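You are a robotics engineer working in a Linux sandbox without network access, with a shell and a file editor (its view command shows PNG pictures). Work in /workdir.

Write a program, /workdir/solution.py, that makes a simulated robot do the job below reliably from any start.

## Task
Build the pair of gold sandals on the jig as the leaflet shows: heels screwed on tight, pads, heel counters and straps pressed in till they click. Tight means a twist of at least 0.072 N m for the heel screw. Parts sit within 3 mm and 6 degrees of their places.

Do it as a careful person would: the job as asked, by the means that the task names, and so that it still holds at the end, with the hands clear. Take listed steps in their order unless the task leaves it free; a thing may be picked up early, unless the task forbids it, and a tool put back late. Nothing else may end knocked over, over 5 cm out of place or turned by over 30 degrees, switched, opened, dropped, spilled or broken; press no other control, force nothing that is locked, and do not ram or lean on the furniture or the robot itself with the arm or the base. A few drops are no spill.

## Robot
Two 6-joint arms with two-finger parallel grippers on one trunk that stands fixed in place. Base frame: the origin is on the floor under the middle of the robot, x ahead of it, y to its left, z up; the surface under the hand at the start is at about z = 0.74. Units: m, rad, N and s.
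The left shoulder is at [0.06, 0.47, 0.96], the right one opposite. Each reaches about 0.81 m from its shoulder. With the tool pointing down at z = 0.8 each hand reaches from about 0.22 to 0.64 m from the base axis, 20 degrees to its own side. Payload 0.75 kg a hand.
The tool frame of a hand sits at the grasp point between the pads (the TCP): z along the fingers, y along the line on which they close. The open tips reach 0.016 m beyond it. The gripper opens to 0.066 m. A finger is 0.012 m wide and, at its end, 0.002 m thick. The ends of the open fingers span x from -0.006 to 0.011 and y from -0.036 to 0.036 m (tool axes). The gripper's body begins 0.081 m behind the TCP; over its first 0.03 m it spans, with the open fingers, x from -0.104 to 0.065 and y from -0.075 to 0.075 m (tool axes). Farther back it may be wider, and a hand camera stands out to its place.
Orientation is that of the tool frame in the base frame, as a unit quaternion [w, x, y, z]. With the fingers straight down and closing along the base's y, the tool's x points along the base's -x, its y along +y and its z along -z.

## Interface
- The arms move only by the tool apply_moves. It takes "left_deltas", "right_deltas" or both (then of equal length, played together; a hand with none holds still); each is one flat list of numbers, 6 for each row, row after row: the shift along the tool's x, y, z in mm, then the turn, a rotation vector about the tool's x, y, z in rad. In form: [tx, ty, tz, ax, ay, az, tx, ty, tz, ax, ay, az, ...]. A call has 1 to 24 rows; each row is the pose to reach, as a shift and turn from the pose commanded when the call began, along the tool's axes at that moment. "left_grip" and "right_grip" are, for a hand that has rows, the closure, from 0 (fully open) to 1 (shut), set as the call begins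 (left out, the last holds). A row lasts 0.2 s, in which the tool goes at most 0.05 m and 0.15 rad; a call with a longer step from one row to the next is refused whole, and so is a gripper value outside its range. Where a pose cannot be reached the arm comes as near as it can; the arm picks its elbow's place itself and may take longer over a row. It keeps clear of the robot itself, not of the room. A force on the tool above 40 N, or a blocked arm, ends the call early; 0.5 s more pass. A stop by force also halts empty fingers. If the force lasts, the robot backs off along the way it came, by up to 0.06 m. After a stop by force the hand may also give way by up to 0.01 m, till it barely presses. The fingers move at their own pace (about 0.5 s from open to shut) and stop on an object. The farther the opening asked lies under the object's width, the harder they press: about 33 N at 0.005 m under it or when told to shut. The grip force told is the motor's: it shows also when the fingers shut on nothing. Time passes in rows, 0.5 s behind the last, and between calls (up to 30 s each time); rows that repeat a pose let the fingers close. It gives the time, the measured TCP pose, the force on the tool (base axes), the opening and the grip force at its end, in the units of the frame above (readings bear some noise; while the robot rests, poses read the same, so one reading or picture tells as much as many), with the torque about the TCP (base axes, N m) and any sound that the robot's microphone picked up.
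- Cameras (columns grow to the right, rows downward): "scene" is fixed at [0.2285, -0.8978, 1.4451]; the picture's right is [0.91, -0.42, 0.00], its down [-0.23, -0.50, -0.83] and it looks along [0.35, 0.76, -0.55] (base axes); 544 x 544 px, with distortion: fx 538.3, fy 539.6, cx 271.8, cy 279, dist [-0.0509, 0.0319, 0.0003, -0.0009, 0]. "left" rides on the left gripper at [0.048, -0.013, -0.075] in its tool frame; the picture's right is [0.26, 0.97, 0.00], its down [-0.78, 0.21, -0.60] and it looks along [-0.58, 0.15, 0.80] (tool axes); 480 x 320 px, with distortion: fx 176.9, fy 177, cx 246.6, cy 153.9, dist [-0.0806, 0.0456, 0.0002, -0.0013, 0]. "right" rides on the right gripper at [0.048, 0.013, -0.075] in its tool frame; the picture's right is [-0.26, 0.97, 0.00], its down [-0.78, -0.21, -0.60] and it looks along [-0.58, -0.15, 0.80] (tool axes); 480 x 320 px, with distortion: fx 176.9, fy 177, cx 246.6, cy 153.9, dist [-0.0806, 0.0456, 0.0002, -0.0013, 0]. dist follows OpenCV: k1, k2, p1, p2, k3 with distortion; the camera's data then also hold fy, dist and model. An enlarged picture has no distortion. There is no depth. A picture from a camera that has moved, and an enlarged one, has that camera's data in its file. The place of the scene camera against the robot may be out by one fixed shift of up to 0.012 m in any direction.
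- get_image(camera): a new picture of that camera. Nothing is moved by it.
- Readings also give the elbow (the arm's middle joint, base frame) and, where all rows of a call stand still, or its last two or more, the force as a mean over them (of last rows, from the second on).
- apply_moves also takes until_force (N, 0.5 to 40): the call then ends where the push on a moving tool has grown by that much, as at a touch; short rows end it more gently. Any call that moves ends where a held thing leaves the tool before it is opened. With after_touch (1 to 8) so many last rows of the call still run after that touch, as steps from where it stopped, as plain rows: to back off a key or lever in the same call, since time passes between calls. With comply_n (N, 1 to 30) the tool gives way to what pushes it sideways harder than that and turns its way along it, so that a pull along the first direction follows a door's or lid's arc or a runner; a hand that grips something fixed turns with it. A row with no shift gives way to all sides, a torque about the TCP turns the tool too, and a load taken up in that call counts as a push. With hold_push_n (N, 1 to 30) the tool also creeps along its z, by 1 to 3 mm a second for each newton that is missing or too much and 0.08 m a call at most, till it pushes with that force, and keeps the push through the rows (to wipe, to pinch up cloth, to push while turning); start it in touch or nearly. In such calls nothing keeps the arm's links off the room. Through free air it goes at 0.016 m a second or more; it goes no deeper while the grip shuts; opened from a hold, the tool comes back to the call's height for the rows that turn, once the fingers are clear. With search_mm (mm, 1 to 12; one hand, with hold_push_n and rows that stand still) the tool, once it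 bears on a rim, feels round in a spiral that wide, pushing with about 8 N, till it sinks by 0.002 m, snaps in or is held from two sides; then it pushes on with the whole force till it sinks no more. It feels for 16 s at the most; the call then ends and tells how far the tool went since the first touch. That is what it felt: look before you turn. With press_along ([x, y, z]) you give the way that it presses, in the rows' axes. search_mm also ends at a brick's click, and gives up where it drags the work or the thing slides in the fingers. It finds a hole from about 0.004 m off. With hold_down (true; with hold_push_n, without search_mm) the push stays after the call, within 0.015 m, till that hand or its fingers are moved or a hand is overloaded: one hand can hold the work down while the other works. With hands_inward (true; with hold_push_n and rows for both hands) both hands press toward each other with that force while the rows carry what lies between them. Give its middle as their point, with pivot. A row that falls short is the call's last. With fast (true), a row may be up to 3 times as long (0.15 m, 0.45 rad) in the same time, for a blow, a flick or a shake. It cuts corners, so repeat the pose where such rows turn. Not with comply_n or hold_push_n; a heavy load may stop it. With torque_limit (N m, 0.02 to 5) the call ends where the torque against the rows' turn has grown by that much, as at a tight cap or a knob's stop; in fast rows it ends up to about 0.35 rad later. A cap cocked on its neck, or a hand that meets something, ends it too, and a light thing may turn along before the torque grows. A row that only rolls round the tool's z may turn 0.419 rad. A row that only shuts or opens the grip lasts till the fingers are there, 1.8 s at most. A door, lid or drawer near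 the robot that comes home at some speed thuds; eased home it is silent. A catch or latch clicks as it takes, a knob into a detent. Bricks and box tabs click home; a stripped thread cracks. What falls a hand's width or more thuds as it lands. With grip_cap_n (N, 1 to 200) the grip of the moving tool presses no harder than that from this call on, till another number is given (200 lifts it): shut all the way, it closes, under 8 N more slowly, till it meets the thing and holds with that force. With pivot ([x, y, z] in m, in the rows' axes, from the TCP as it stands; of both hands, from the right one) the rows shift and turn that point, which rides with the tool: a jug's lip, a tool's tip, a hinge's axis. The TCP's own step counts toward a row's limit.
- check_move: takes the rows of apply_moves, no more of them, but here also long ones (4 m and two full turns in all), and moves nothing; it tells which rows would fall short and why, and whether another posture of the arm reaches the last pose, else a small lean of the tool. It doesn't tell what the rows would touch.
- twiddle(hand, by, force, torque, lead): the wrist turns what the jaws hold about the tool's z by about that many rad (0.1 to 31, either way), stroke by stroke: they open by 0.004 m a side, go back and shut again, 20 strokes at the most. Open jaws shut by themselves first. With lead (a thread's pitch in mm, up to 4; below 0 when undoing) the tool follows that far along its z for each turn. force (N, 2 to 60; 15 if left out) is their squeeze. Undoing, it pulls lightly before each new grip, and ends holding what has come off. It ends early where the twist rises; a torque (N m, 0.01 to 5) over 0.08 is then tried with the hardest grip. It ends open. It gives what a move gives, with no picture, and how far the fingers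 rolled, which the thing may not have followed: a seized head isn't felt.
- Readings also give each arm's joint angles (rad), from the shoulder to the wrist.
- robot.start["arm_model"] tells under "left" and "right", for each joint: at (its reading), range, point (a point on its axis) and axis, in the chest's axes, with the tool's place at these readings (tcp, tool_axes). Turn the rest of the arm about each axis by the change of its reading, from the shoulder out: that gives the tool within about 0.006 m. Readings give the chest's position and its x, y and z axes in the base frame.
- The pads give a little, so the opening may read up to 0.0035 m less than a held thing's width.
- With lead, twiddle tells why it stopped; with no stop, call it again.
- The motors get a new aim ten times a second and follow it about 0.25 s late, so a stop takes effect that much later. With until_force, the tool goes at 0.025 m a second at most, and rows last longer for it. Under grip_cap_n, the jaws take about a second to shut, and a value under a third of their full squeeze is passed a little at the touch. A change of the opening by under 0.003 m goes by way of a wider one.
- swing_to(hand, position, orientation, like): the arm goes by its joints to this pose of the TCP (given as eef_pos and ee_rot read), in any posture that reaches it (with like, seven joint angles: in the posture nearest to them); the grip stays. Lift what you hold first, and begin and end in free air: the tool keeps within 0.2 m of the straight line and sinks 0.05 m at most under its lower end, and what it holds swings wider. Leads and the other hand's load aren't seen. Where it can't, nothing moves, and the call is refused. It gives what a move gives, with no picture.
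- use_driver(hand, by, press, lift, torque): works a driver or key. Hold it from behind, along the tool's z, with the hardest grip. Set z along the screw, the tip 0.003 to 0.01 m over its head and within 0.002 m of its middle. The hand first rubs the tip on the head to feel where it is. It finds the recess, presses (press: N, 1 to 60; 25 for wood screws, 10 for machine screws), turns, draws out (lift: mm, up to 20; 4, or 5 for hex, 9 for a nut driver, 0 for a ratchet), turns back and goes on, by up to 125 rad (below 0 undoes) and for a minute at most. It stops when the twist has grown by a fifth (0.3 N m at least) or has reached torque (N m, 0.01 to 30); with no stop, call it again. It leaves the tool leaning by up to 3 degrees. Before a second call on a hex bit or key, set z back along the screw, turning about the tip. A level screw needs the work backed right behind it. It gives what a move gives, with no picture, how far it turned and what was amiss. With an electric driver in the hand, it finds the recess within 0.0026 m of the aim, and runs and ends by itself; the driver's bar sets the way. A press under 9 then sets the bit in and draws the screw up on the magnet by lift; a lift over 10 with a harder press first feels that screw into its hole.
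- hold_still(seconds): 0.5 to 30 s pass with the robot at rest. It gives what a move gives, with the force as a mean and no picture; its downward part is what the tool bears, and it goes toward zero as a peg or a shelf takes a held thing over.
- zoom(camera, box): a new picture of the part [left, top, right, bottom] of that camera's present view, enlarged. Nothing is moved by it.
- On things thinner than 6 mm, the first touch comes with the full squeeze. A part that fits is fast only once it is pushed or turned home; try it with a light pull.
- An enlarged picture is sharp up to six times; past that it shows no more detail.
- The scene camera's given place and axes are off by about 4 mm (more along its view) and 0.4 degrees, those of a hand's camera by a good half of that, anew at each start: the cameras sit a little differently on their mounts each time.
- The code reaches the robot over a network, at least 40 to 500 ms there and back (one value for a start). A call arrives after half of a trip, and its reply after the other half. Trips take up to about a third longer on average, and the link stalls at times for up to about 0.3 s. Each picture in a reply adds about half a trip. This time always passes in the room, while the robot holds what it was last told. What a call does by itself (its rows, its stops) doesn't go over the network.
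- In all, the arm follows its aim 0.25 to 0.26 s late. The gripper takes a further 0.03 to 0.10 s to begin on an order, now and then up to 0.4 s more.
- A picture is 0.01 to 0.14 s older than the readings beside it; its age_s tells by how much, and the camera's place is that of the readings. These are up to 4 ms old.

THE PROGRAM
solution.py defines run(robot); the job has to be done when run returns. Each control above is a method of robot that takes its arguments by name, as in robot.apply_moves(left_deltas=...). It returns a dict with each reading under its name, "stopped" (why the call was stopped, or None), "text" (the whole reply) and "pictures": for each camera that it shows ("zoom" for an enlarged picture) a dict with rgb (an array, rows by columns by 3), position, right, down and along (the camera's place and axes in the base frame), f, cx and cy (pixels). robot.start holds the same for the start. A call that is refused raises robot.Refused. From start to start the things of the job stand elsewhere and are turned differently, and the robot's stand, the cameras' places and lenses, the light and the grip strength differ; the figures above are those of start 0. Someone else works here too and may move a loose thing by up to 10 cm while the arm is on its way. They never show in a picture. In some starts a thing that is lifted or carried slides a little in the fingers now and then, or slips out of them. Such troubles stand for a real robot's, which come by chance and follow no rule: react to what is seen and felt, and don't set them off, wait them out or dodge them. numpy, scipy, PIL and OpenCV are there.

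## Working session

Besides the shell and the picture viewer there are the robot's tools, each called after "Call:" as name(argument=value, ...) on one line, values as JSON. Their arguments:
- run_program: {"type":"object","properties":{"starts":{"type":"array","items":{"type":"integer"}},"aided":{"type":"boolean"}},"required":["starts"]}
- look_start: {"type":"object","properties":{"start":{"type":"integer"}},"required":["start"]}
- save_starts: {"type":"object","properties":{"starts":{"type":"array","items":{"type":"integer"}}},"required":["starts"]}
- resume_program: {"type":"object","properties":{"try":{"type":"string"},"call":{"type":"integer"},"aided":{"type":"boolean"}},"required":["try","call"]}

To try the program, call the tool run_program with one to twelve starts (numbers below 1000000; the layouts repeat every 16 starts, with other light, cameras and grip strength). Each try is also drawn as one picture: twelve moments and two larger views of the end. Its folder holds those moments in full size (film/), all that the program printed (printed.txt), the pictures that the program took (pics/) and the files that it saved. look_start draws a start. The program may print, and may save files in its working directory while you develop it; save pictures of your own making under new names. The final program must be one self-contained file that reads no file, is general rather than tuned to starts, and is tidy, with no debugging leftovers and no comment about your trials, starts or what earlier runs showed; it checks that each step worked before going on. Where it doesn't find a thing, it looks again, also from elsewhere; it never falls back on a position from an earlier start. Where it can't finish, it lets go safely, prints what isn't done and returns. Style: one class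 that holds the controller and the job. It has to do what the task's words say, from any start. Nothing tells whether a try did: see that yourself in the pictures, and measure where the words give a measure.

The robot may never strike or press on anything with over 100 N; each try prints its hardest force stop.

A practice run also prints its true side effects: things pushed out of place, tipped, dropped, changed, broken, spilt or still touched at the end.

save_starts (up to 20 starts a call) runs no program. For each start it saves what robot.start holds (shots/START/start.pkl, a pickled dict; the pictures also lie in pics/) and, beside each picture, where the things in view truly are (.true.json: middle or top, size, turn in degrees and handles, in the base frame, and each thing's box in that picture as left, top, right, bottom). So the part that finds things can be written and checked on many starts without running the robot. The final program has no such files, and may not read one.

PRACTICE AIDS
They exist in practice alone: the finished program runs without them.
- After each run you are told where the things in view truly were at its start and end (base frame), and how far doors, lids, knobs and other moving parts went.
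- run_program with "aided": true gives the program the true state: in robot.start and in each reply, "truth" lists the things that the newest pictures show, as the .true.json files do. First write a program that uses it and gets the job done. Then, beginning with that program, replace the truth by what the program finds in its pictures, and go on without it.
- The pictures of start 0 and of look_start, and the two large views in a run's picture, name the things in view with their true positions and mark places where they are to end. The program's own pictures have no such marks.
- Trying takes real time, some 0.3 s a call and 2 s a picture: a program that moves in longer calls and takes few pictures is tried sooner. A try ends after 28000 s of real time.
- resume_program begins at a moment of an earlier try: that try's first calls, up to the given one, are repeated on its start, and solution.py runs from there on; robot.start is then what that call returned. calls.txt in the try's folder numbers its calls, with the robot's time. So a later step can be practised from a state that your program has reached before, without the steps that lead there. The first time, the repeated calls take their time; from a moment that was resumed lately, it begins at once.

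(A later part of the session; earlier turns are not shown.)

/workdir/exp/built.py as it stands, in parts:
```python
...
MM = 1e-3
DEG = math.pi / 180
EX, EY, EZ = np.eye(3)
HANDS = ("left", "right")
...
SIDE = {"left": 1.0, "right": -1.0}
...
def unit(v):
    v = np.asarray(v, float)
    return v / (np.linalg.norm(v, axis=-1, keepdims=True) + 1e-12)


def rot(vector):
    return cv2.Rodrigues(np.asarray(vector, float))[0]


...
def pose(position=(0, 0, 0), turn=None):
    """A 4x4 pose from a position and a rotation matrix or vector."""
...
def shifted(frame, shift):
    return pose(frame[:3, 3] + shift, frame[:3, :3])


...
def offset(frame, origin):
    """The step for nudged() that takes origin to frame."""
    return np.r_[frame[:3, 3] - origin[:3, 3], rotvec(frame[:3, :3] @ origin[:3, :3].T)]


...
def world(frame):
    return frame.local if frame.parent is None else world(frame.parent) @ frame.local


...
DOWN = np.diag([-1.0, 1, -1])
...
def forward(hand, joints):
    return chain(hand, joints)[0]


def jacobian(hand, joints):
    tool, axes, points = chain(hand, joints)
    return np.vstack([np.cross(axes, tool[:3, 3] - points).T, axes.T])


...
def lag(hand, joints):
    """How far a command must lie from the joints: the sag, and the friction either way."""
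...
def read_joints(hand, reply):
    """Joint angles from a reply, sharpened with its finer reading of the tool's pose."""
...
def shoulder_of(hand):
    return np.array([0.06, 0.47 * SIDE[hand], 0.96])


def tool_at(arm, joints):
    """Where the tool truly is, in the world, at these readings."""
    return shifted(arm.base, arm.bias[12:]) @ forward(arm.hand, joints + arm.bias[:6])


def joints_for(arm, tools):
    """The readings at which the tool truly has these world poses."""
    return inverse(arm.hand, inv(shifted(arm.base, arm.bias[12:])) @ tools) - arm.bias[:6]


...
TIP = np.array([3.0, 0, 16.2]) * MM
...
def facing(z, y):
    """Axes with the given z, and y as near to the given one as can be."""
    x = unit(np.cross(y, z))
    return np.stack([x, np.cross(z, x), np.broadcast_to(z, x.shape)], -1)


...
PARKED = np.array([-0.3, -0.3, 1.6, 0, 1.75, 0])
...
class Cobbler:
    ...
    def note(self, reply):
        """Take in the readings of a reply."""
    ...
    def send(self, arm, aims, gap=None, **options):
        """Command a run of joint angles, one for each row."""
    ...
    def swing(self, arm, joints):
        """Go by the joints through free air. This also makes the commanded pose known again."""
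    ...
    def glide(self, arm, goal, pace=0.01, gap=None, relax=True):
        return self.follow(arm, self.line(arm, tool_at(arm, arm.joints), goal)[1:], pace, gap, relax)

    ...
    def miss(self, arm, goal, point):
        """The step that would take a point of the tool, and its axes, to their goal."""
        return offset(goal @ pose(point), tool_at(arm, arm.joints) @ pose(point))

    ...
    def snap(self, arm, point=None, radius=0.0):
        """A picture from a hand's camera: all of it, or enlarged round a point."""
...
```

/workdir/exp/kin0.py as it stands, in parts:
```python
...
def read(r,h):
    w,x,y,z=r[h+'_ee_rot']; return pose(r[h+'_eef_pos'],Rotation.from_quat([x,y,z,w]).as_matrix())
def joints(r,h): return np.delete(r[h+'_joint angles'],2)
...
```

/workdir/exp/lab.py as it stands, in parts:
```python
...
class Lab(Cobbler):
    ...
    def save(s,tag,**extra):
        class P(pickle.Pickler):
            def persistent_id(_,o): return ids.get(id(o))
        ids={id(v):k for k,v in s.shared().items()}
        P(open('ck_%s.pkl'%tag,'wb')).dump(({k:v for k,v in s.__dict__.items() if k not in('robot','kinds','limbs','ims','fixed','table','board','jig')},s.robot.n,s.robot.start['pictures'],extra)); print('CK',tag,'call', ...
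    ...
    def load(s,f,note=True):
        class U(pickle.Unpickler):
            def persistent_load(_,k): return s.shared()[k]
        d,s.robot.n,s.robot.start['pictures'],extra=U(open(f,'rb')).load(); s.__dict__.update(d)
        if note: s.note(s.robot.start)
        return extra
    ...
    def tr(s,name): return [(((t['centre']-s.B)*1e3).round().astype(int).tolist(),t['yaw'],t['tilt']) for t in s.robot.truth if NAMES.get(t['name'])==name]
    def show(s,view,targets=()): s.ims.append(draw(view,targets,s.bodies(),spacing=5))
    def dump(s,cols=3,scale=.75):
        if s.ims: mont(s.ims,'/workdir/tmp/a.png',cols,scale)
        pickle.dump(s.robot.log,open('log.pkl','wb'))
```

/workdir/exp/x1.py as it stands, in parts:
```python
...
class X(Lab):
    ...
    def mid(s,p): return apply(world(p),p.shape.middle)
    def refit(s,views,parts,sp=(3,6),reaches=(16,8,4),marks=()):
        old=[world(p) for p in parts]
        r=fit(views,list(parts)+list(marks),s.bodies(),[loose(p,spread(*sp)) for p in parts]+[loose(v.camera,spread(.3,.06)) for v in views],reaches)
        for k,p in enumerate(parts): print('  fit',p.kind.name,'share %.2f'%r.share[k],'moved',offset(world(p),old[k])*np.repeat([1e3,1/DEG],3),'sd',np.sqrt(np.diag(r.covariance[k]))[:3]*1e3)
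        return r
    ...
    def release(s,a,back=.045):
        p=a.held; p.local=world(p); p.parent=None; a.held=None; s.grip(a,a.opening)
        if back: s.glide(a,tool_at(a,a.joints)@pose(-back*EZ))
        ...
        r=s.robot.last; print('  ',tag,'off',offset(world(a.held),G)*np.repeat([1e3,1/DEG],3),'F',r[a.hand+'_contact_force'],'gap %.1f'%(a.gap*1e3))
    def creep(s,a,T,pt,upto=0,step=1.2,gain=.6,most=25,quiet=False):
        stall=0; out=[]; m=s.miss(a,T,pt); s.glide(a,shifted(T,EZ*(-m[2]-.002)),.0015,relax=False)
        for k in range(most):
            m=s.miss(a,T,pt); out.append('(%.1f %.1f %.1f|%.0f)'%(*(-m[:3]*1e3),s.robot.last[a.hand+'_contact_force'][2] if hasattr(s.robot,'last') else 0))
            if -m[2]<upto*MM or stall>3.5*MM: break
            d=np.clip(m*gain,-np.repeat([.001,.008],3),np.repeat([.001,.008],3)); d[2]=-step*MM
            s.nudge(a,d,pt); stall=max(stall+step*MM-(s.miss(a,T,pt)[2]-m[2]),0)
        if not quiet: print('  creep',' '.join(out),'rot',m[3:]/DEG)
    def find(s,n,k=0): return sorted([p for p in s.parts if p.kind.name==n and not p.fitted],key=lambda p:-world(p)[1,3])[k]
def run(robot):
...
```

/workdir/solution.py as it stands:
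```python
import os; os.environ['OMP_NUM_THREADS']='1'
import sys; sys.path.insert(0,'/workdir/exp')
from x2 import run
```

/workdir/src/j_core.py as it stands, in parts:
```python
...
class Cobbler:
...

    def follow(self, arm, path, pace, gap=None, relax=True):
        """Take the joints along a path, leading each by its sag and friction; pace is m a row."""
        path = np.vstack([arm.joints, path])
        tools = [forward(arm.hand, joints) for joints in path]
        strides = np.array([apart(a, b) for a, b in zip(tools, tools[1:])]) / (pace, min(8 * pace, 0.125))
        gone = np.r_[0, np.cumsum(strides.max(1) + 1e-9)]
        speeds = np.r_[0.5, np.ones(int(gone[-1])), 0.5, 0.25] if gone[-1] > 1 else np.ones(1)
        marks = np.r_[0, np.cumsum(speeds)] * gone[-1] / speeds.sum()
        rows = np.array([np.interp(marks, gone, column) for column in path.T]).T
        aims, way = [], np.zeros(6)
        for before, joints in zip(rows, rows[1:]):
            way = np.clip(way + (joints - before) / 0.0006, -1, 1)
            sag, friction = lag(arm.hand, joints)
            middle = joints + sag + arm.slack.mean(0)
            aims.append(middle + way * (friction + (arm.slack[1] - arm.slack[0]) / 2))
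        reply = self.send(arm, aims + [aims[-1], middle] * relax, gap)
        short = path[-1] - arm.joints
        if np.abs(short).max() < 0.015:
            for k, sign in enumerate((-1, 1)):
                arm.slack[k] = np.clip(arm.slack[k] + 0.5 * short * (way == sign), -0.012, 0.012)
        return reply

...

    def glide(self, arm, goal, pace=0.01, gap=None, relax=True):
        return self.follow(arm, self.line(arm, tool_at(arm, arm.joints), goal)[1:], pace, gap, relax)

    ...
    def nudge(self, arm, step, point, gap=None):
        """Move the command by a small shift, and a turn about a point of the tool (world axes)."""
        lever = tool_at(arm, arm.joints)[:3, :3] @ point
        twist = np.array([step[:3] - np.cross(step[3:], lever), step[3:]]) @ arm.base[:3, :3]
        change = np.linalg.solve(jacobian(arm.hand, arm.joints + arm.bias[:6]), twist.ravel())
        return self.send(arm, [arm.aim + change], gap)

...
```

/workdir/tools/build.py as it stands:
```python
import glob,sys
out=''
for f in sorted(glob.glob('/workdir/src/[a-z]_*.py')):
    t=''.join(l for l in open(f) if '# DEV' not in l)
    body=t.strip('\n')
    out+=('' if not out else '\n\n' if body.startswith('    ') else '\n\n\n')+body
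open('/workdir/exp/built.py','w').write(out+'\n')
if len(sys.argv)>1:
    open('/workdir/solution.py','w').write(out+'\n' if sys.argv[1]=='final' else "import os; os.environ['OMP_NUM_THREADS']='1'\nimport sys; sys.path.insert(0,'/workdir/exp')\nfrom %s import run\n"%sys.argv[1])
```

Call:
resume_program(try="017_start6", call=93, aided=true)

```text
start 6: the program ran to its end; ended at 222 s after 41 calls; force stops 0; side effects: sd screw1 is still touched; picture: runs/018_start6/film.png
truly, at the start (base frame, m): block heel middle [0.339, 0.504, 0.765], turned -179.0 degrees; left sandal sole middle [0.405, 0.22, 0.775], turned -90.0 degrees; block heel middle [0.483, 0.546, 0.765], turned -64.0 degrees; right sandal sole middle [0.405, -0.14, 0.775], turned -90.0 degrees; heel screw middle [0.266, 0.382, 0.758], turned -14.0 degrees; heel pad middle [0.265, 0.325, 0.761], turned -90.0 degrees; heel counter middle [0.565, 0.545, 0.76], turned -173.0 degrees; wide strap middle [0.362, 0.415, 0.773], turned 53.0 degrees; bow strap middle [0.51, 0.379, 0.769], turned 127.0 degrees; heel screw middle [0.395, 0.349, 0.758], turned 162.0 degrees; heel pad middle [0.265, -0.245, 0.761], turned -90.0 degrees; heel counter middle [0.582, -0.271, 0.761], turned 153.0 degrees; wide strap middle [0.445, -0.257, 0.773], turned 158.0 degrees; bow strap middle [0.347, -0.296, 0.769], turned -178.0 degrees; sandal jig middle [0.405, 0.04, 0.756], turned -90.0 degrees; sandal kit board middle [0.39, 0.04, 0.767], turned -90.0 degrees
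truly, at the end (base frame, m): block heel middle [0.312, 0.094, 0.782], turned -92.0 degrees; left sandal sole middle [0.405, 0.094, 0.784], turned -90.0 degrees; block heel middle [0.483, 0.546, 0.765], turned -64.0 degrees; right sandal sole middle [0.405, -0.14, 0.775], turned -90.0 degrees; heel screw middle [0.266, 0.382, 0.758], turned -14.0 degrees; heel pad middle [0.265, 0.325, 0.761], turned -90.0 degrees; heel counter middle [0.565, 0.545, 0.76], turned -173.0 degrees; wide strap middle [0.362, 0.415, 0.773], turned 53.0 degrees; heel screw middle [0.314, 0.094, 0.809], turned 179.0 degrees; heel pad middle [0.265, -0.245, 0.761], turned -90.0 degrees; heel counter middle [0.582, -0.272, 0.761], turned 153.0 degrees; wide strap middle [0.445, -0.257, 0.773], turned 158.0 degrees; bow strap middle [0.347, -0.296, 0.769], turned -178.0 degrees; sandal kit board middle [0.39, 0.04, 0.767], turned -90.0 degrees; sandal jig middle [0.405, 0.04, 0.756], turned -90.0 degrees; cross screwdriver middle [0.39, -0.338, 0.764], turned 0.0 degrees
best screw left cost 0.21 w 0.009000000000000001 z [ 0. -0. -1.] y [-1. -0.  0.]
  fit screw share 0.97 moved [-0.24  0.04  0.82  0.47  0.2   0.03] sd [0.29 0.26 0.4 ]
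  gap 7.7 of 9.0 33.1 err [ 0.61 -0.26 -0.05  0.65 -1.66  0.47]
  fit screw share 0.96 moved [ 0.1  -0.3  -0.    0.56 -1.77  0.93] sd [0.13 0.13 0.2 ]
CK screw call 109
[[-0.02 -1.    0.03  0.  ]
 [-1.    0.02 -0.01 -0.  ]
 [ 0.01 -0.03 -1.    0.02]
 [ 0.    0.    0.    1.  ]]
  creep (0.7 -0.3 25.9|2) (0.8 -0.5 25.8|2) (-0.1 -0.5 24.3|1) (0.5 -0.8 23.5|3) (0.7 -0.9 22.8|2) (1.0 -0.6 21.8|2) (0.4 -0.1 20.4|2) (0.4 0.1 20.1|3) (0.6 -0.2 19.4|2) (0.6 0.2 17.7|3) (-0.2 0.6 15.3|2) (-0.6 1.1 13.8|2) (0.2 -0.1 13.1|3) (-0.2 -0.9 12.5|3) (-0.2 -0.8 11.7|4) (-0.7 -0.2 9.2|2) (-0.6 0.3 8.2|1) (-0.8 0.5 7.3|2) (0.3 -0.5 6.1|4) (0.5 -0.1 4.9|3) (0.2 0.1 4.8|4) (0.2 0.1 4.8|6) rot [ 0.1   0.   -0.21]
    off [ 0.18  0.13  4.79 -0.1  -0.    0.21] F [-5.3, 5.5, 5.8] gap 7.7
    off [ 0.29  0.05  4.96 -0.03 -0.1   0.17] F [-0.3, 1.0, -2.2] gap 7.7
CK screwin call 132
```

View /workdir/tmp/a.png

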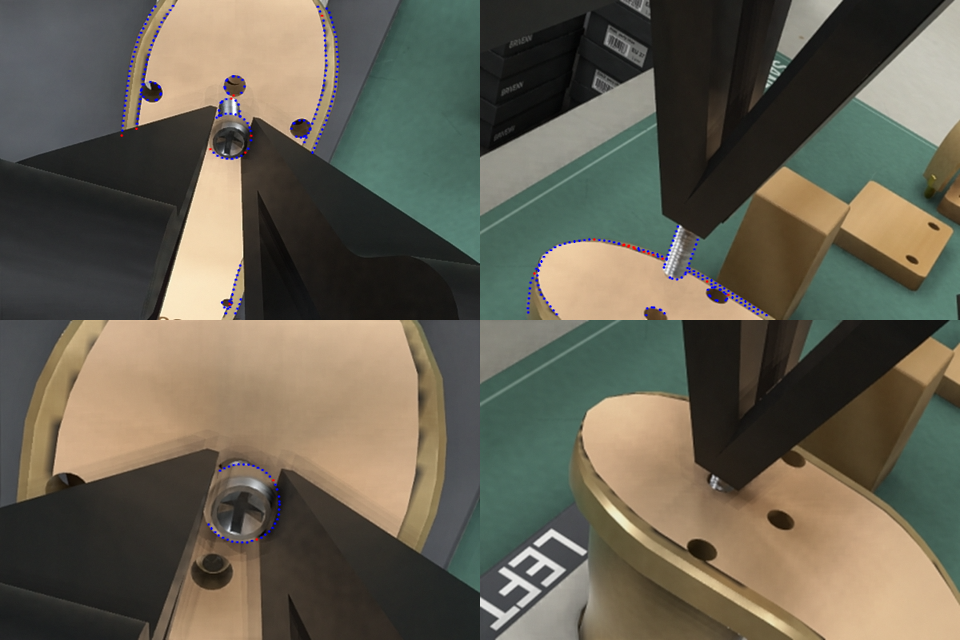

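```bash
cd /workdir; cat > exp/x2.py <<'E'
from x1 import *
def run(robot):
    s=X(robot); G=s.load('/workdir/runs/018_start6/ck_screwin.pkl')['G']
    try:
        sole=[p for p in s.parts if p.fitted and 'sole' in p.kind.name][0]; a=s.arms['left']; p=a.held; a.opening=.018; R=tool_at(a,a.joints)[:3,:3]; R=facing(-EZ,R[:,1])
        s.release(a,.015)
        def look():
            views=[s.snap(x,G[:3,3],.02) for x in s.arms.values()]; s.refit(views,[p],marks=[sole]); print('screw at',offset(world(p),G)*np.repeat([1e3,1/DEG],3),s.tr('screw'))
            for v in views: s.show(v,[])
        look()
        for k in range(2):
            T=pose(world(p)[:3,3]+EZ*(.0162+.0005),R); s.creep(a,T,EZ*.016,.5,2)
            r=s.note(s.robot.twiddle(hand='left',by=6.3,force=15,torque=.1,lead=.8)); print(r['text']); print('miss',s.miss(a,T,EZ*.016)*1e3)
            a.aim=a.joints+lag('left',a.joints)[0]; s.glide(a,shifted(tool_at(a,a.joints),EZ*.03)); s.swing(a,joints_for(a,shifted(T,EZ*.03))); s.glide(a,shifted(T,EZ*.012),gap=.018); look()
        s.save('tw',G=G,p=p,R=R)
    finally: s.dump(2,.8)
E
python tools/build.py x2
```

```text
(no output)
```

Call:
resume_program(try="018_start6", call=132, aided=true)

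```text
start 6: the program ran to its end; ended at 290 s after 29 calls; force stops 0; side effects: none; picture: runs/019_start6/film.png
truly, at the start (base frame, m): block heel middle [0.339, 0.504, 0.765], turned -179.0 degrees; left sandal sole middle [0.405, 0.22, 0.775], turned -90.0 degrees; block heel middle [0.483, 0.546, 0.765], turned -64.0 degrees; right sandal sole middle [0.405, -0.14, 0.775], turned -90.0 degrees; heel screw middle [0.266, 0.382, 0.758], turned -14.0 degrees; heel pad middle [0.265, 0.325, 0.761], turned -90.0 degrees; heel counter middle [0.565, 0.545, 0.76], turned -173.0 degrees; wide strap middle [0.362, 0.415, 0.773], turned 53.0 degrees; bow strap middle [0.51, 0.379, 0.769], turned 127.0 degrees; heel screw middle [0.395, 0.349, 0.758], turned 162.0 degrees; heel pad middle [0.265, -0.245, 0.761], turned -90.0 degrees; heel counter middle [0.582, -0.271, 0.761], turned 153.0 degrees; wide strap middle [0.445, -0.257, 0.773], turned 158.0 degrees; bow strap middle [0.347, -0.296, 0.769], turned -178.0 degrees; sandal jig middle [0.405, 0.04, 0.756], turned -90.0 degrees; sandal kit board middle [0.39, 0.04, 0.767], turned -90.0 degrees
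truly, at the end (base frame, m): block heel middle [0.312, 0.095, 0.782], turned -95.0 degrees; left sandal sole middle [0.404, 0.094, 0.783], turned -90.0 degrees; block heel middle [0.483, 0.546, 0.765], turned -64.0 degrees; right sandal sole middle [0.405, -0.14, 0.775], turned -90.0 degrees; heel screw middle [0.266, 0.382, 0.758], turned -14.0 degrees; heel pad middle [0.265, 0.325, 0.761], turned -90.0 degrees; heel counter middle [0.565, 0.545, 0.76], turned -173.0 degrees; wide strap middle [0.362, 0.415, 0.773], turned 53.0 degrees; bow strap middle [0.51, 0.379, 0.769], turned 127.0 degrees; heel screw middle [0.314, 0.095, 0.808], turned -154.0 degrees; heel pad middle [0.265, -0.245, 0.761], turned -90.0 degrees; heel counter middle [0.582, -0.272, 0.761], turned 153.0 degrees; wide strap middle [0.445, -0.257, 0.773], turned 158.0 degrees; bow strap middle [0.347, -0.296, 0.769], turned -178.0 degrees; sandal kit board middle [0.39, 0.04, 0.767], turned -90.0 degrees; sandal jig middle [0.405, 0.04, 0.756], turned -90.0 degrees
.0 | strokes: 0 | stopped: the jaws are shut, and hold nothing
clock: 234.2
left_eef_pos: [0.3116, 0.0895, 0.8417]
left_ee_rot: [0.012, 0.014, 1.0, -0.013]
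left_contact_force: [0.6, 0.4, -1.8]
left_mean force: [0.34, 0.02, -1.71]
left_moment: [-0.16, -0.07, 0.0]
left_finger_gap: 0.0
left_finger_force: 18.5
left_joint angles: [0.988, 0.487, 0.0, 1.632, -0.005, 0.99, 0.962]
left_elbow: [0.1671, 0.3108, 1.1938]
right_eef_pos: [0.3447, -0.0093, 0.867]
right_ee_rot: [-0.395, 0.202, 0.759, 0.476]
right_contact_force: [0.1, 0.1, -1.1]
right_mean force: [0.27, 0.08, -0.51]
right_moment: [-0.01, -0.05, 0.0]
right_finger_gap: 0.0662
right_finger_force: 0.0
right_joint angles: [0.66, 0.789, 0.0, 1.583, 1.566, 1.244, 0.18]
right_elbow: [0.2603, -0.3151, 1.1248]
chest position: [0.0, -0.0001, 0.96]
chest axes: [[1.0, 0.0, 0.0], [0.0, 1.0, 0.0], [0.0, 0.0, 1.0]]
fingers rolled: 0.0
strokes: 0
stopped: the jaws are shut, and hold nothing
miss [  0.32   0.48 -10.33   7.14   3.73  -0.32]
  fit screw share 0.94 moved [ 0.05 -0.06 -0.11 -2.18 -0.65 -1.19] sd [0.08 0.09 0.12]
screw at [ 0.39  0.64  4.21 -2.02 -1.25 -4.44] [([-124, 342, 18], -14.0, 0), ([-76, 54, 69], 179.0, 0)]
  creep (0.1 -0.9 9.3|1) (0.8 -1.4 7.5|2) (2.3 -2.4 7.6|1) (2.3 -2.3 5.9|2) (1.9 -1.5 4.5|3) (1.3 -0.6 2.3|2) (0.3 0.7 0.6|4) (0.2 0.6 -1.2|4) rot [-0.03  0.03  0.07]
   #156 twiddle: fingers rolled: 6.301 | strokes: 3
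clock: 282.3
left_eef_pos: [0.3108, 0.0895, 0.8329]
left_ee_rot: [0.005, 1.0, -0.018, 0.004]
left_contact_force: [-1.7, 2.5, -0.6]
left_mean force: [-1.81, 2.37, -0.48]
left_moment: [-0.17, -0.13, -0.05]
left_finger_gap: 0.066
left_finger_force: 0.1
left_joint angles: [0.988, 0.513, 0.0, 1.62, -0.002, 0.995, -2.19]
left_elbow: [0.1712, 0.3036, 1.1926]
right_eef_pos: [0.345, -0.0092, 0.8683]
right_ee_rot: [-0.395, 0.201, 0.76, 0.476]
right_contact_force: [0.1, -0.1, 1.0]
right_mean force: [-0.09, -0.02, -0.1]
right_moment: [0.01, 0.02, -0.01]
right_finger_gap: 0.0662
right_finger_force: 0.1
right_joint angles: [0.66, 0.785, 0.0, 1.583, 1.564, 1.244, 0.182]
right_elbow: [0.2616, -0.3127, 1.131]
chest position: [0.0, -0.0001, 0.96]
chest axes: [[1.0, 0.0, 0.0], [0.0, 1.0, 0.0], [0.0, 0.0, 1.0]]
fingers rolled: 6.301
strokes: 3
miss [    1.39     0.19    -1.73   -16.69    13.24 -3133.69]
  fit screw share 0.92 moved [ 0.07  0.24 -0.7   0.68  0.42  0.7 ] sd [0.09 0.09 0.13]
screw at [ 0.46  0.88  3.51 -1.35 -0.82 -3.73] [([-124, 342, 18], -14.0, 0), ([-76, 55, 68], -154.0, 0)]
CK tw call 161
```

View /workdir/tmp/a.png

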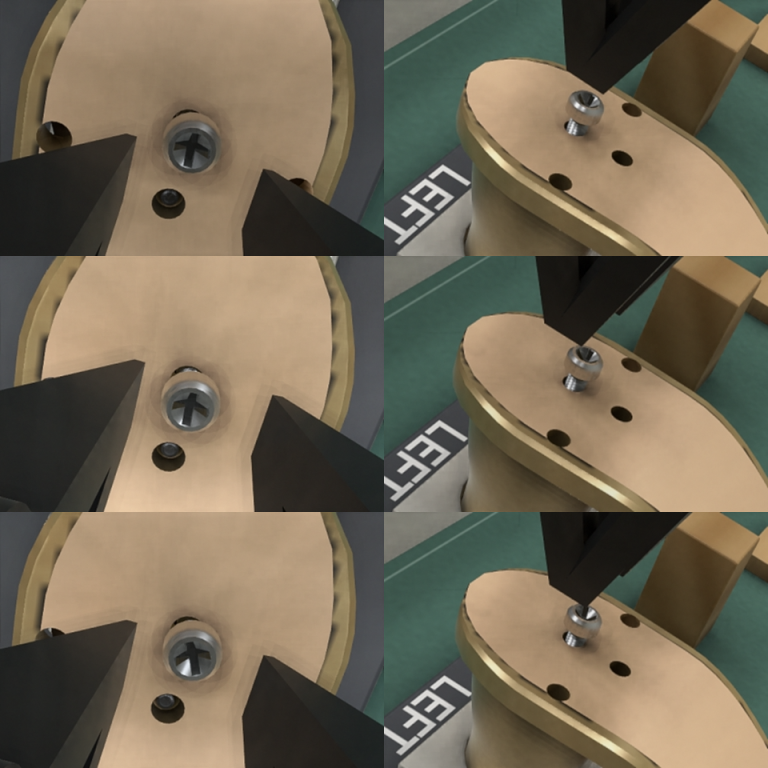

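```bash
cd /workdir; head -8 runs/019_start6/printed.txt | cut -c1-300; cat > exp/x3.py <<'E'
from x1 import *
def trim(s,a,goal,pt,verbose,pen):
    W=1/np.array([.25e-3,.25e-3,.25e-3,.3*DEG,.3*DEG,.2*DEG]); way=np.zeros(6); out=[]
    for n in range(12):
        q=a.joints.copy(); q[1]=joints_for(a,goal)[1]; T=tool_at(a,q); m=offset(goal@pose(pt),T@pose(pt))
        J=jacobian(a.hand,q); J[:3]+=np.cross(J[3:].T,T[:3,:3]@pt).T
        best=None
        for use in itertools.product((0,1),(1,),(0,1),(0,1),(0,1),(0,1)):
            d=np.linalg.lstsq(J*W[:,None]*use,m*W,rcond=None)[0]; c=np.sum(((J@d-m)*W)**2)+np.dot(use,pen)
            if sum(use)==1: out.append('%.1f'%(np.hypot(*(J@d-m)[:2])*1e3))
            if best is None or c<best[0]: best=(c,np.array(use),d)
        _,use,d=best; use[1]=0; d=d*use; out[-1]+='['+''.join(str(k+1) for k in range(6) if use[k])+']'
        sag,fr=lag(a.hand,a.joints); fr=fr*(1,1,1.5,1,1,1); mid=a.joints+sag+a.slack.mean(0); w=np.sign(d)
        aim=mid+w*np.maximum(w*(a.aim-mid),.7*fr)+d*.8; aim[1]=a.aim[1]
        if not use.any(): break
        q0=a.joints; s.send(a,[aim])
        if verbose: print('     want',d*1e3,'lead',(aim-mid)*1e3,'got',(a.joints-q0)*1e3)
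    last=s.miss(a,goal,pt); k=0
    aim[1]=mid[1]+.7*fr[1]
    while True:
        aim=aim.copy(); aim[1]+=.006; s.send(a,list(np.linspace(a.aim,aim,4 if k==0 else 2)[1:])); m=s.miss(a,goal,pt); k+=1
        if m[2]>0: break
        last=m
    e=last+(m-last)*(-last[2])/(m[2]-last[2]); print(a.hand[0],' '.join(out),'| n',n,k,'err %.2f'%(np.hypot(*e[:2])*1e3),e[3:]/DEG); return np.hypot(*e[:2])*1e3,n+k
def run(robot):
    s=X(robot); np.set_printoptions(precision=1); rg=np.random.default_rng(1); res=[]
    for i in range(8):
        for h in HANDS:
            a=s.arms[h]; k=SIDE[h]; p=np.array((.33,.06*k,.92) if i%2 else (.5,.1*k,.95)); d=unit((p-shoulder_of(h))*(1,1,0))
            G=pose(p,rot(np.cross(d,EZ)*(0 if i%2 else .7))@rot(EZ*rg.uniform(-.3,.3))@DOWN)
            if h=='right': continue
            if i==0: s.swing(s.arms['right'],PARKED); s.swing(a,a.joints)
            s.glide(a,shifted(G,EZ*.04),.03); s.glide(a,shifted(G,EZ*.009)); res.append(trim(s,a,G,TIP,i<2,(1.5,0,4,1.5,1.5,1.5)))
    print(np.mean(res,0))
E
python tools/build.py x3
```

```text
  fit screw share 0.94 moved [ 0.06  0.64 -0.55  0.18 -0.44 -3.44] sd [0.08 0.1  0.12]
screw at [ 0.34  0.7   4.33  0.15 -0.54 -3.26] [([-124, 342, 18], -14.0, 0), ([-76, 54, 69], 179.0, 0)]
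  creep (0.7 0.1 12.9|-2) (0.8 -0.9 13.0|-2) (0.0 -0.4 10.5|-2) (0.1 -0.1 10.3|-2) (0.1 -0.1 10.3|-0) rot [0.24 0.3  0.21]
   #142 twiddle: fingers rolled: 0.0 | strokes: 0 | stopped: the jaws are shut, and hold nothing
clock: 234.2
left_eef_pos: [0.3116, 0.0895, 0.8417]
left_ee_rot: [0.012, 0.014, 1.0, -0.013]
left_contact_force: [0.6, 0.4, -1.8]
```

Call:
run_program(starts=[15,5], aided=true)

```text
start 15: the program ran to its end; ended at 106 s after 73 calls; force stops 0; side effects: none; picture: runs/020_start15/film.png
truly, at the start (base frame, m): block heel middle [0.466, 0.318, 0.774], turned -45.0 degrees; left sandal sole middle [0.555, 0.12, 0.775], turned -90.0 degrees; block heel middle [0.511, 0.434, 0.765], turned -163.0 degrees; right sandal sole middle [0.555, -0.24, 0.775], turned -90.0 degrees; heel pad middle [0.415, 0.225, 0.761], turned -90.0 degrees; heel counter middle [0.615, 0.299, 0.77], turned 103.0 degrees; wide strap middle [0.676, 0.41, 0.764], turned 161.0 degrees; bow strap middle [0.621, 0.191, 0.769], turned 5.0 degrees; heel screw middle [0.388, 0.001, 0.758], turned 131.0 degrees; heel pad middle [0.415, -0.345, 0.761], turned -90.0 degrees; heel counter middle [0.49, -0.345, 0.775], turned -90.0 degrees; wide strap middle [0.542, -0.33, 0.757], turned 82.0 degrees; bow strap middle [0.647, -0.374, 0.77], turned 1.0 degrees; sandal kit board middle [0.54, -0.06, 0.767], turned -90.0 degrees; sandal jig middle [0.555, -0.06, 0.756], turned -90.0 degrees
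truly, at the end (base frame, m): block heel middle [0.466, 0.318, 0.774], turned -45.0 degrees; left sandal sole middle [0.555, 0.12, 0.775], turned -90.0 degrees; block heel middle [0.511, 0.434, 0.765], turned -163.0 degrees; right sandal sole middle [0.555, -0.24, 0.775], turned -90.0 degrees; heel pad middle [0.415, 0.225, 0.761], turned -90.0 degrees; heel counter middle [0.615, 0.299, 0.77], turned 103.0 degrees; wide strap middle [0.676, 0.41, 0.764], turned 161.0 degrees; bow strap middle [0.621, 0.191, 0.769], turned 5.0 degrees; heel screw middle [0.388, 0.001, 0.758], turned 131.0 degrees; heel pad middle [0.415, -0.345, 0.761], turned -90.0 degrees; heel counter middle [0.49, -0.345, 0.775], turned -90.0 degrees; wide strap middle [0.542, -0.33, 0.757], turned 82.0 degrees; bow strap middle [0.647, -0.374, 0.77], turned 1.0 degrees; sandal kit board middle [0.54, -0.06, 0.767], turned -90.0 degrees; sandal jig middle [0.555, -0.06, 0.756], turned -90.0 degrees; cross screwdriver middle [0.54, -0.438, 0.764], turned 0.0 degrees
     want [  0.   -0.   16.1  -0.  -25.5   0. ] lead [  0.    0.6  18.5   0.  -22.4   0. ] got [  0.2  -0.7  12.4   0.7 -19.3  -0.9]
l 0.1[35] 0.1[] | n 1 4 err 0.16 [ 0.  -0.2  0.3]
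     want [ -1.   -0.   27.4   0.  -27.    0. ] lead [ -2.4  -2.7  28.5   0.  -23.5   0. ] got [  0.2   0.2  20.9   0.2 -18.8   0.1]
     want [-1.3  0.   0.   0.   0.   0. ] lead [-3.6 -2.9  0.   0.   0.   0. ] got [-0.3  0.   0.3 -0.1  0.  -0.1]
     want [-1.   0.   0.   0.  -1.6  0. ] lead [-4.1 -2.9  0.   0.  -3.2  0. ] got [-1.  -0.3 -0.2 -0.4 -0.3  4.6]
l 1.2[135] 0.7[1] 0.5[15] 0.2[] | n 3 4 err 0.64 [-0.2 -0.3 -0.2]
l 1.1[56] 1.0[5] 0.4[5] 0.4[5] 0.7[5] 0.2[] | n 5 5 err 0.49 [-0.2  0.1 -0.1]
l 1.2[35] 0.6[5] 0.6[5] 0.5[5] 0.3[] | n 4 3 err 0.64 [-0.2 -0.3  0.1]
l 2.0[15] 0.4[1] 0.2[] | n 2 4 err 0.62 [-0.3 -0.2  0.2]
l 1.6[15] 0.7[1] 0.6[1] 0.6[15] 0.5[5] 0.3[] | n 5 4 err 0.56 [-0.2 -0.1  0. ]
l 0.3[4] 1.1[1] 0.7[1] 0.6[15] 0.3[] | n 4 3 err 0.49 [-0.5 -0.4 -0. ]
l 0.1[35] 0.1[] | n 1 3 err 0.34 [-0.  -0.1 -0. ]
[0.5 6.9]

start 5: the program ran to its end; ended at 128 s after 121 calls; force stops 0; side effects: none; picture: runs/020_start5/film.png
truly, at the start (base frame, m): block heel middle [0.635, 0.361, 0.765], turned 98.0 degrees; left sandal sole middle [0.555, 0.07, 0.775], turned -90.0 degrees; block heel middle [0.431, 0.237, 0.774], turned -65.0 degrees; right sandal sole middle [0.555, -0.29, 0.775], turned -90.0 degrees; heel screw middle [0.609, 0.296, 0.758], turned -1.0 degrees; heel pad middle [0.415, 0.175, 0.761], turned -90.0 degrees; heel counter middle [0.687, 0.162, 0.77], turned -90.0 degrees; wide strap middle [0.759, 0.269, 0.764], turned -158.0 degrees; bow strap middle [0.448, 0.332, 0.76], turned 29.0 degrees; heel screw middle [0.578, 0.288, 0.758], turned -132.0 degrees; heel pad middle [0.415, -0.395, 0.761], turned -90.0 degrees; heel counter middle [0.768, -0.39, 0.76], turned 62.0 degrees; wide strap middle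 [0.547, -0.407, 0.773], turned 64.0 degrees; bow strap middle [0.66, -0.395, 0.771], turned -90.0 degrees; sandal kit board middle [0.54, -0.11, 0.767], turned -90.0 degrees; sandal jig middle [0.555, -0.11, 0.756], turned -90.0 degrees
truly, at the end (base frame, m): block heel middle [0.635, 0.361, 0.765], turned 98.0 degrees; left sandal sole middle [0.555, 0.07, 0.775], turned -90.0 degrees; block heel middle [0.431, 0.237, 0.774], turned -65.0 degrees; right sandal sole middle [0.555, -0.29, 0.775], turned -90.0 degrees; heel screw middle [0.609, 0.296, 0.758], turned -1.0 degrees; heel pad middle [0.415, 0.175, 0.761], turned -90.0 degrees; heel counter middle [0.687, 0.162, 0.77], turned -90.0 degrees; wide strap middle [0.759, 0.269, 0.764], turned -158.0 degrees; bow strap middle [0.448, 0.332, 0.76], turned 29.0 degrees; heel screw middle [0.578, 0.288, 0.758], turned -132.0 degrees; heel pad middle [0.415, -0.395, 0.761], turned -90.0 degrees; heel counter middle [0.768, -0.39, 0.76], turned 62.0 degrees; wide strap middle [0.547, -0.407, 0.773], turned 64.0 degrees; bow strap middle [0.66, -0.395, 0.771], turned -90.0 degrees; sandal kit board middle [0.54, -0.11, 0.767], turned -90.0 degrees; sandal jig middle [0.555, -0.11, 0.756], turned -90.0 degrees
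   0.  10.6  0. ] got [-0.2  0.3  3.4  4.   0.2 -2.7]
     want [-1.1 -0.   0.   0.   0.   0. ] lead [-2.8 -1.1  0.   0.   0.   0. ] got [-1.5 -0.4  0.7  8.7  0.3 -6. ]
     want [ 0.  -0.   0.  -6.2 -2.3  0. ] lead [  0.   -0.8   0.  -13.6  -3.8   0. ] got [ -0.7  -0.1   0.2 -12.8  -1.1   3.1]
     want [ 1.7 -0.   0.   0.   0.   6.1] lead [ 2.9 -0.6  0.   0.   0.   6.6] got [ 1.2 -0.7  0.9  1.8 -0.6  5.7]
     want [ 0.  -0.   0.   0.  -2.2  0. ] lead [ 0.   0.1  0.   0.  -3.8  0. ] got [ 0.1 -0.2 -0.   6.8  0.5 -5. ]
     want [ 0.  -0.  -0.  -5.6 -2.8  0. ] lead [  0.    0.3   0.  -11.3  -6.4   0. ] got [ 0.   0.   0.5 -7.  -7.1  2.3]
     want [ 0.  -0.  -0.   0.   3.6  0. ] lead [0.  0.3 0.  0.  4.8 0. ] got [ 0.  -0.2  0.3 -4.9  0.   3.2]
     want [ 1.  -0.   0.   0.   3.2  0. ] lead [2.3 0.5 0.  0.  7.4 0. ] got [ 1.6 -0.1  2.6 -4.9  0.3  5. ]
l 0.3[345] 0.6[5] 0.4[5] 1.1[45] 0.9[15] 0.7[1] 0.8[45] 1.1[16] 0.4[5] 0.8[45] 0.5[5] 0.8[15] | n 11 5 err 1.11 [ 0.3  0.  -0.1]
     want [  0.   -0.   20.    0.  -25.7   0. ] lead [  0.    2.9  21.6   0.  -22.5   0. ] got [ -0.3  -0.2   9.5   0.  -12.3   0.8]
     want [ 0.   0.  -0.  -0.  -1.7 -4.7] lead [  0.    3.1   0.    0.  -11.6  -5.5] got [-0.1 -0.5  2.4 -1.2 -5.4 -1. ]
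     want [0.7 0.  0.  0.  0.  0. ] lead [2.1 3.5 0.  0.  0.  0. ] got [ 2.3  0.   0.1 -4.7 -3.3  1.7]
     want [ 0.   0.  -0.   0.   4.1  0. ] lead [0.  3.5 0.  0.  6.6 0. ] got [ 0.  -0.2 -0.1 -0.   0.1 -0. ]
     want [ 0.   0.  -0.   0.   4.1  0. ] lead [0.  3.7 0.  0.  9.8 0. ] got [-0.  -0.8  0.2 -1.3  8.8  0.1]
     want [ 0.   0.  -0.   2.5 -5.   0. ] lead [ 0.   4.4  0.   3.6 -5.9  0. ] got [-0.2 -0.3 -0.1  0.5 -1.6 -0.2]
     want [ 0.   0.   0.   2.4 -3.2  0. ] lead [ 0.   4.7  0.   5.1 -6.9  0. ] got [ 0.2 -0.1 -0.6 -0.1 -1.7  0.1]
     want [0. 0. 0. 2. 0. 0.] lead [0.  4.8 0.  6.8 0.  0. ] got [ 1.   0.2 -0.4 -1.  -0.7  0.6]
l 0.5[35] 0.3[56] 0.4[1] 1.0[5] 1.0[5] 1.1[45] 0.8[45] 0.4[4] 0.2[] | n 8 7 err 0.70 [-0.5  0.5 -0. ]
l 1.2[35] 0.5[135] 0.2[6] 0.4[5] 0.3[] | n 4 7 err 0.04 [ 0.4 -0.1  0.1]
l 2.5[45] 1.6[45] 0.3[] | n 2 6 err 0.43 [ 0.2  0.1 -0. ]
l 1.1[135] 1.3[15] 1.0[15] 1.5[15] 2.1[14] 0.3[4] 1.6[16] 0.9[4] 0.5[45] 0.4[4] 0.3[] | n 10 6 err 1.24 [ 0.4 -0.3  0.2]
l 1.0[35] 0.2[] | n 1 5 err 0.38 [-0.6 -0.2  0.1]
l 1.5[345] 2.2[135] 0.5[4] 0.6[45] 0.5[1] 0.6[45] 0.4[1] 0.4[1] 0.4[5] 0.5[45] 0.5[45] 0.7[5] | n 11 7 err 0.82 [ 0.  -0.2 -0. ]
l 1.9[135] 1.1[15] 0.2[] | n 2 9 err 0.64 [ 0.1  0.5 -0. ]
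[ 0.7 12.6]
```

```bash
cd /workdir; ls runs; cat runs/015*/printed.txt | cut -c1-220; cd exp; python - <<'E'
from x1 import *
np.set_printoptions(precision=1)
for r in ('020_start5','020_start15'):
  log=pickle.load(open(f'/workdir/runs/{r}/log.pkl','rb')); print(r)
  q0=None
  for n,k,arg,rp in log[:22]:
    q=read_joints('left',rp)
    if q0 is not None and k=='apply_moves':
        d=np.reshape(arg['left_deltas'],(-1,6)); T=forward('left',q); dq=np.linalg.solve(jacobian('left',q),np.r_[T[:3,:3]@d[-1,:3]*1e-3,T[:3,:3]@d[-1,3:]])
        if len(d)<4: print(n,len(d),'%.1f'%(rp['clock']-c0),'cmd',d[-1]*[1,1,1,1e3,1e3,1e3],'dq',dq*1e3,'got',(q-q0)*1e3)
    q0=q; c0=rp['clock']
E
```

```text
002_start0
003_start0
004_start1
004_start2
004_start3
004_start4
005_start10
005_start5
005_start7
006_start12
006_start6
006_start9
007_start6
008_start6
009_start6
010_start6
011_start6
012_start6
013_start5
014_start7
015_start7
016_start6
017_start6
018_start6
019_start6
020_start15
020_start5
1 1 0 {} sd [0.14 0.2  0.75 0.43 0.07 0.8 ] diff [0.1  0.15 0.69 0.53 0.1  1.07] [-0.3 -0.1  0.   0.1  0.  -0.  -0.1  0.1  0.1  0.1  0.2]
1 5 0 {} sd [0.29 0.11 0.61 0.23 0.1  0.46] diff [0.43 0.11 0.5  0.22 0.06 0.46] [-0.1 -0.2  0.2  0.3 -0.  -0.6 -0.   0.3  0.3 -0.4  0.2]
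3 1 0 {} sd [0.62 0.08 2.04 0.38 0.13 1.76] diff [0.44 0.12 0.86 0.31 0.19 0.46] [-0.8 -0.4 -0.7 -0.4 -0.4 -0.2  0.   0.4  1.   0.2  1.1]
3 6 0 {} sd [0.48 0.09 2.68 0.4  0.2  3.11] diff [0.66 0.11 1.08 0.54 0.11 0.59] [-0.7  0.1  0.2 -0.3  0.4  0.9  0.3 -0.4 -0.4  0.5 -0.6]
8 1 0 {} sd [0.87 0.11 2.64 1.   0.27 2.37] diff [0.67 0.09 1.54 0.46 0.31 1.44] [-1.8 -0.5 -1.2  0.1 -0.4  0.2  0.4  0.9  0.5  0.7  1.2]
8 8 0 {} sd [0.63 0.12 2.18 0.82 0.28 2.83] diff [0.42 0.08 1.24 0.65 0.1  1.22] [-1.1 -0.7 -0.6 -0.  -0.4  0.2  0.3  0.1  0.8  0.3  1. ]
8 1 7 {} sd [0.61 0.1  2.03 1.28 0.13 2.43] diff [0.75 0.13 1.52 0.49 0.12 1.44] [-0.8 -0.5  0.5 -0.3 -0.3  0.8  1.   0.2 -0.8 -0.5  0.7]
3 1 0 {'until_force': 20} sd [0.4  0.1  3.09 0.43 0.08 3.14] diff [0.42 0.12 1.17 0.52 0.1  0.79] [ 0.3 -0.  -0.5 -0.  -0.  -0.8 -0.5  0.2  0.5  0.2  0.6]Traceback (most recent call last):
  File "<stdin>", line 4, in <module>
FileNotFoundError: [Errno 2] No such file or directory: '/workdir/runs/020_start5/log.pkl'
```

```bash
cd /workdir; python - <<'E'
import re
s=open('src/j_core.py').read()
s=s.replace("def follow(self, arm, path, pace, gap=None, relax=True):","def follow(self, arm, path, pace, gap=None):")
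s=s.replace("aims + [aims[-1], middle] * relax, gap)","aims + [aims[-1], middle], gap)")
s=s.replace("def glide(self, arm, goal, pace=0.01, gap=None, relax=True):","def glide(self, arm, goal, pace=0.01, gap=None):")
s=s.replace("goal)[1:], pace, gap, relax)","goal)[1:], pace, gap)")
open('src/j_core.py','w').write(s)
s=open('exp/x1.py').read()
a=s.index("    def creep"); b=s.index("    def find(s,n")
s=s[:a]+"""    def creep(s,a,T,pt,upto=0,gate=0,most=45,quiet=False):
        stall=0; out=[]; sag,fr=lag(a.hand,a.joints); want=joints_for(a,shifted(tool_at(a,a.joints),-EZ*.002))-a.joints
        s.send(a,list(np.linspace(a.aim,a.joints+sag+a.slack.mean(0)+np.clip(want/.001,-1,1)*.8*(fr+(a.slack[1]-a.slack[0])/2),4)[1:]))
        for k in range(most):
            m=s.miss(a,T,pt); h=-m[2]/MM; out.append('(%.1f %.1f %.1f|%.0f)'%(*(-m[:3]*1e3),s.robot.last[a.hand+'_contact_force'][2]))
            if h<upto or stall>(4 if h<gate+2 else 12): break
            step=np.clip(.3*abs(h-gate),.8,2.5)
            if 0<h-gate<2.5 and np.hypot(*m[:2])>.55*MM: step=.25
            d=np.clip(m*.7,-np.repeat([.0015,.01],3),np.repeat([.0015,.01],3)); d[2]=-step*MM
            if h<gate-1.5: d[[0,1,3,4,5]]*=.3
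            s.nudge(a,d,pt); stall=max(stall+step-(s.miss(a,T,pt)[2]-m[2])/MM,0)
        if not quiet: print('  creep',' '.join(out),'rot',m[3:]/DEG)
"""+s[b:]
open('exp/x1.py','w').write(s)
E
cat > exp/x2.py <<'E'
from x1 import *
def run(robot):
    s=X(robot); e=s.load('/workdir/runs/019_start6/ck_tw.pkl'); G,p,R=e['G'],e['p'],e['R']
    try:
        sole=[p for p in s.parts if p.fitted and 'sole' in p.kind.name][0]; a=s.arms['left']
        def look():
            views=[s.snap(x,G[:3,3],.02) for x in s.arms.values()]; s.refit(views,[p],marks=[sole]); print('screw at',offset(world(p),G)*np.repeat([1e3,1/DEG],3),s.tr('screw'),s.tr('heel'))
            for v in views: s.show(v,[])
        for by in (19,19):
            T=pose(world(p)[:3,3]+EZ*(.0162+.001),R); s.creep(a,T,EZ*.016,.5)
            r=s.note(s.robot.twiddle(hand='left',by=by,force=15,torque=.1,lead=.8)); print(r['left_moment'],r['clock'],list(r)); print('miss',s.miss(a,T,EZ*.016)*1e3)
            a.aim=a.joints+lag('left',a.joints)[0]; s.glide(a,shifted(tool_at(a,a.joints),EZ*.03)); s.swing(a,joints_for(a,shifted(T,EZ*.03))); s.glide(a,shifted(T,EZ*.01),gap=.018); look()
            s.save('tw%d'%s.robot.n,G=G,p=p,R=R)
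    finally: s.dump(2,.8)
E
python tools/build.py x2
```

```text
(no output)
```

Call:
resume_program(try="019_start6", call=161, aided=true)

```text
start 6: the program ran to its end; ended at 404 s after 35 calls; force stops 0; side effects: none; picture: runs/021_start6/film.png
truly, at the start (base frame, m): block heel middle [0.339, 0.504, 0.765], turned -179.0 degrees; left sandal sole middle [0.405, 0.22, 0.775], turned -90.0 degrees; block heel middle [0.483, 0.546, 0.765], turned -64.0 degrees; right sandal sole middle [0.405, -0.14, 0.775], turned -90.0 degrees; heel screw middle [0.266, 0.382, 0.758], turned -14.0 degrees; heel pad middle [0.265, 0.325, 0.761], turned -90.0 degrees; heel counter middle [0.565, 0.545, 0.76], turned -173.0 degrees; wide strap middle [0.362, 0.415, 0.773], turned 53.0 degrees; bow strap middle [0.51, 0.379, 0.769], turned 127.0 degrees; heel screw middle [0.395, 0.349, 0.758], turned 162.0 degrees; heel pad middle [0.265, -0.245, 0.761], turned -90.0 degrees; heel counter middle [0.582, -0.271, 0.761], turned 153.0 degrees; wide strap middle [0.445, -0.257, 0.773], turned 158.0 degrees; bow strap middle [0.347, -0.296, 0.769], turned -178.0 degrees; sandal jig middle [0.405, 0.04, 0.756], turned -90.0 degrees; sandal kit board middle [0.39, 0.04, 0.767], turned -90.0 degrees
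truly, at the end (base frame, m): block heel middle [0.312, 0.095, 0.782], turned -86.0 degrees; left sandal sole middle [0.405, 0.095, 0.783], turned -91.0 degrees; block heel middle [0.483, 0.546, 0.765], turned -64.0 degrees; right sandal sole middle [0.405, -0.14, 0.775], turned -90.0 degrees; heel screw middle [0.266, 0.382, 0.758], turned -14.0 degrees; heel pad middle [0.265, 0.325, 0.761], turned -90.0 degrees; heel counter middle [0.565, 0.545, 0.76], turned -173.0 degrees; wide strap middle [0.362, 0.415, 0.773], turned 53.0 degrees; bow strap middle [0.51, 0.379, 0.769], turned 127.0 degrees; heel screw middle [0.314, 0.095, 0.807], turned 101.0 degrees; heel pad middle [0.265, -0.245, 0.761], turned -90.0 degrees; heel counter middle [0.582, -0.272, 0.761], turned 153.0 degrees; wide strap middle [0.445, -0.257, 0.773], turned 158.0 degrees; bow strap middle [0.347, -0.296, 0.769], turned -178.0 degrees; sandal kit board middle [0.39, 0.04, 0.767], turned -90.0 degrees; sandal jig middle [0.405, 0.04, 0.756], turned -90.0 degrees
  creep (0.6 -1.1 11.9|2) (0.3 -0.5 10.6|2) (0.5 -1.1 9.1|3) (-1.2 -0.1 6.9|3) (-0.7 -0.1 4.4|2) (-0.6 -0.1 2.4|4) (-0.7 0.2 2.1|2) (-0.6 0.3 1.9|2) (1.0 -0.4 1.5|3) (0.9 0.1 1.0|2) (-0.1 1.3 0.3|1) rot [-0.21 -0.    0.1 ]
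   #173 twiddle: fingers rolled: 3.665 | strokes: 2 | stopped: the grip shut on nothing
[0.1, 0.01, -0.02] 347.0 ['stopped', 'text', 'clock', 'left_eef_pos', 'left_ee_rot', 'left_contact_force', 'left_mean force', 'left_moment', 'left_finger_gap', 'left_finger_force', 'left_joint angles', 'left_elbow', 'right_eef_pos', 'right_ee_rot', 'right_contact_force', 'right_mean force', 'right_moment', 'right_finger_gap', 'right_finger_force', 'right_joint angles', 'right_elbow', 'chest position', 'chest axes', 'fingers rolled', 'strokes', 'truth', 'pictures']
miss [ -3.54   4.2  -10.12 -17.1    8.07 524.57]
  fit screw share 0.97 moved [-0.15  0.12 -0.44  1.53 -0.53 -2.87] sd [0.12 0.09 0.16]
screw at [ 0.3   1.    3.07  0.18 -1.26 -6.62] [([-124, 342, 18], -14.0, 0), ([-76, 56, 68], -4.0, 0)] [([-78, 56, 42], -96.0, 0), ([93, 506, 25], -64.0, 0)]
CK tw178 call 178
  creep (1.4 -0.5 10.1|2) (0.9 0.2 9.1|2) (0.4 -0.4 7.2|3) (-0.2 0.3 4.2|2) (-0.9 1.0 1.8|3) (-1.4 0.7 1.7|3) (-0.5 -0.8 1.5|2) (-0.1 -0.6 1.4|2) (-0.0 -0.4 1.3|3) (-0.3 -0.2 0.8|3) (-0.2 -0.3 0.6|2) (0.1 -0.3 -0.3|2) rot [ 0.1   0.05 -0.12]
   #191 twiddle: fingers rolled: 3.787 | strokes: 3 | stopped: the grip shut on nothing
[0.1, -0.01, -0.01] 397.7 ['stopped', 'text', 'clock', 'left_eef_pos', 'left_ee_rot', 'left_contact_force', 'left_mean force', 'left_moment', 'left_finger_gap', 'left_finger_force', 'left_joint angles', 'left_elbow', 'right_eef_pos', 'right_ee_rot', 'right_contact_force', 'right_mean force', 'right_moment', 'right_finger_gap', 'right_finger_force', 'right_joint angles', 'right_elbow', 'chest position', 'chest axes', 'fingers rolled', 'strokes', 'truth', 'pictures']
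miss [  0.49   1.64  -3.64 -14.84 -10.99 655.1 ]
  fit screw share 0.96 moved [-0.47 -1.74 -0.61 -2.04  2.75 -1.14] sd [0.1  0.09 0.13]
screw at [-0.17 -0.74  2.46 -2.03  1.37 -7.74] [([-124, 342, 18], -14.0, 0), ([-76, 55, 67], 101.0, 0)] [([-78, 55, 42], -86.0, 0), ([93, 506, 25], -64.0, 0)]
CK tw196 call 196
```

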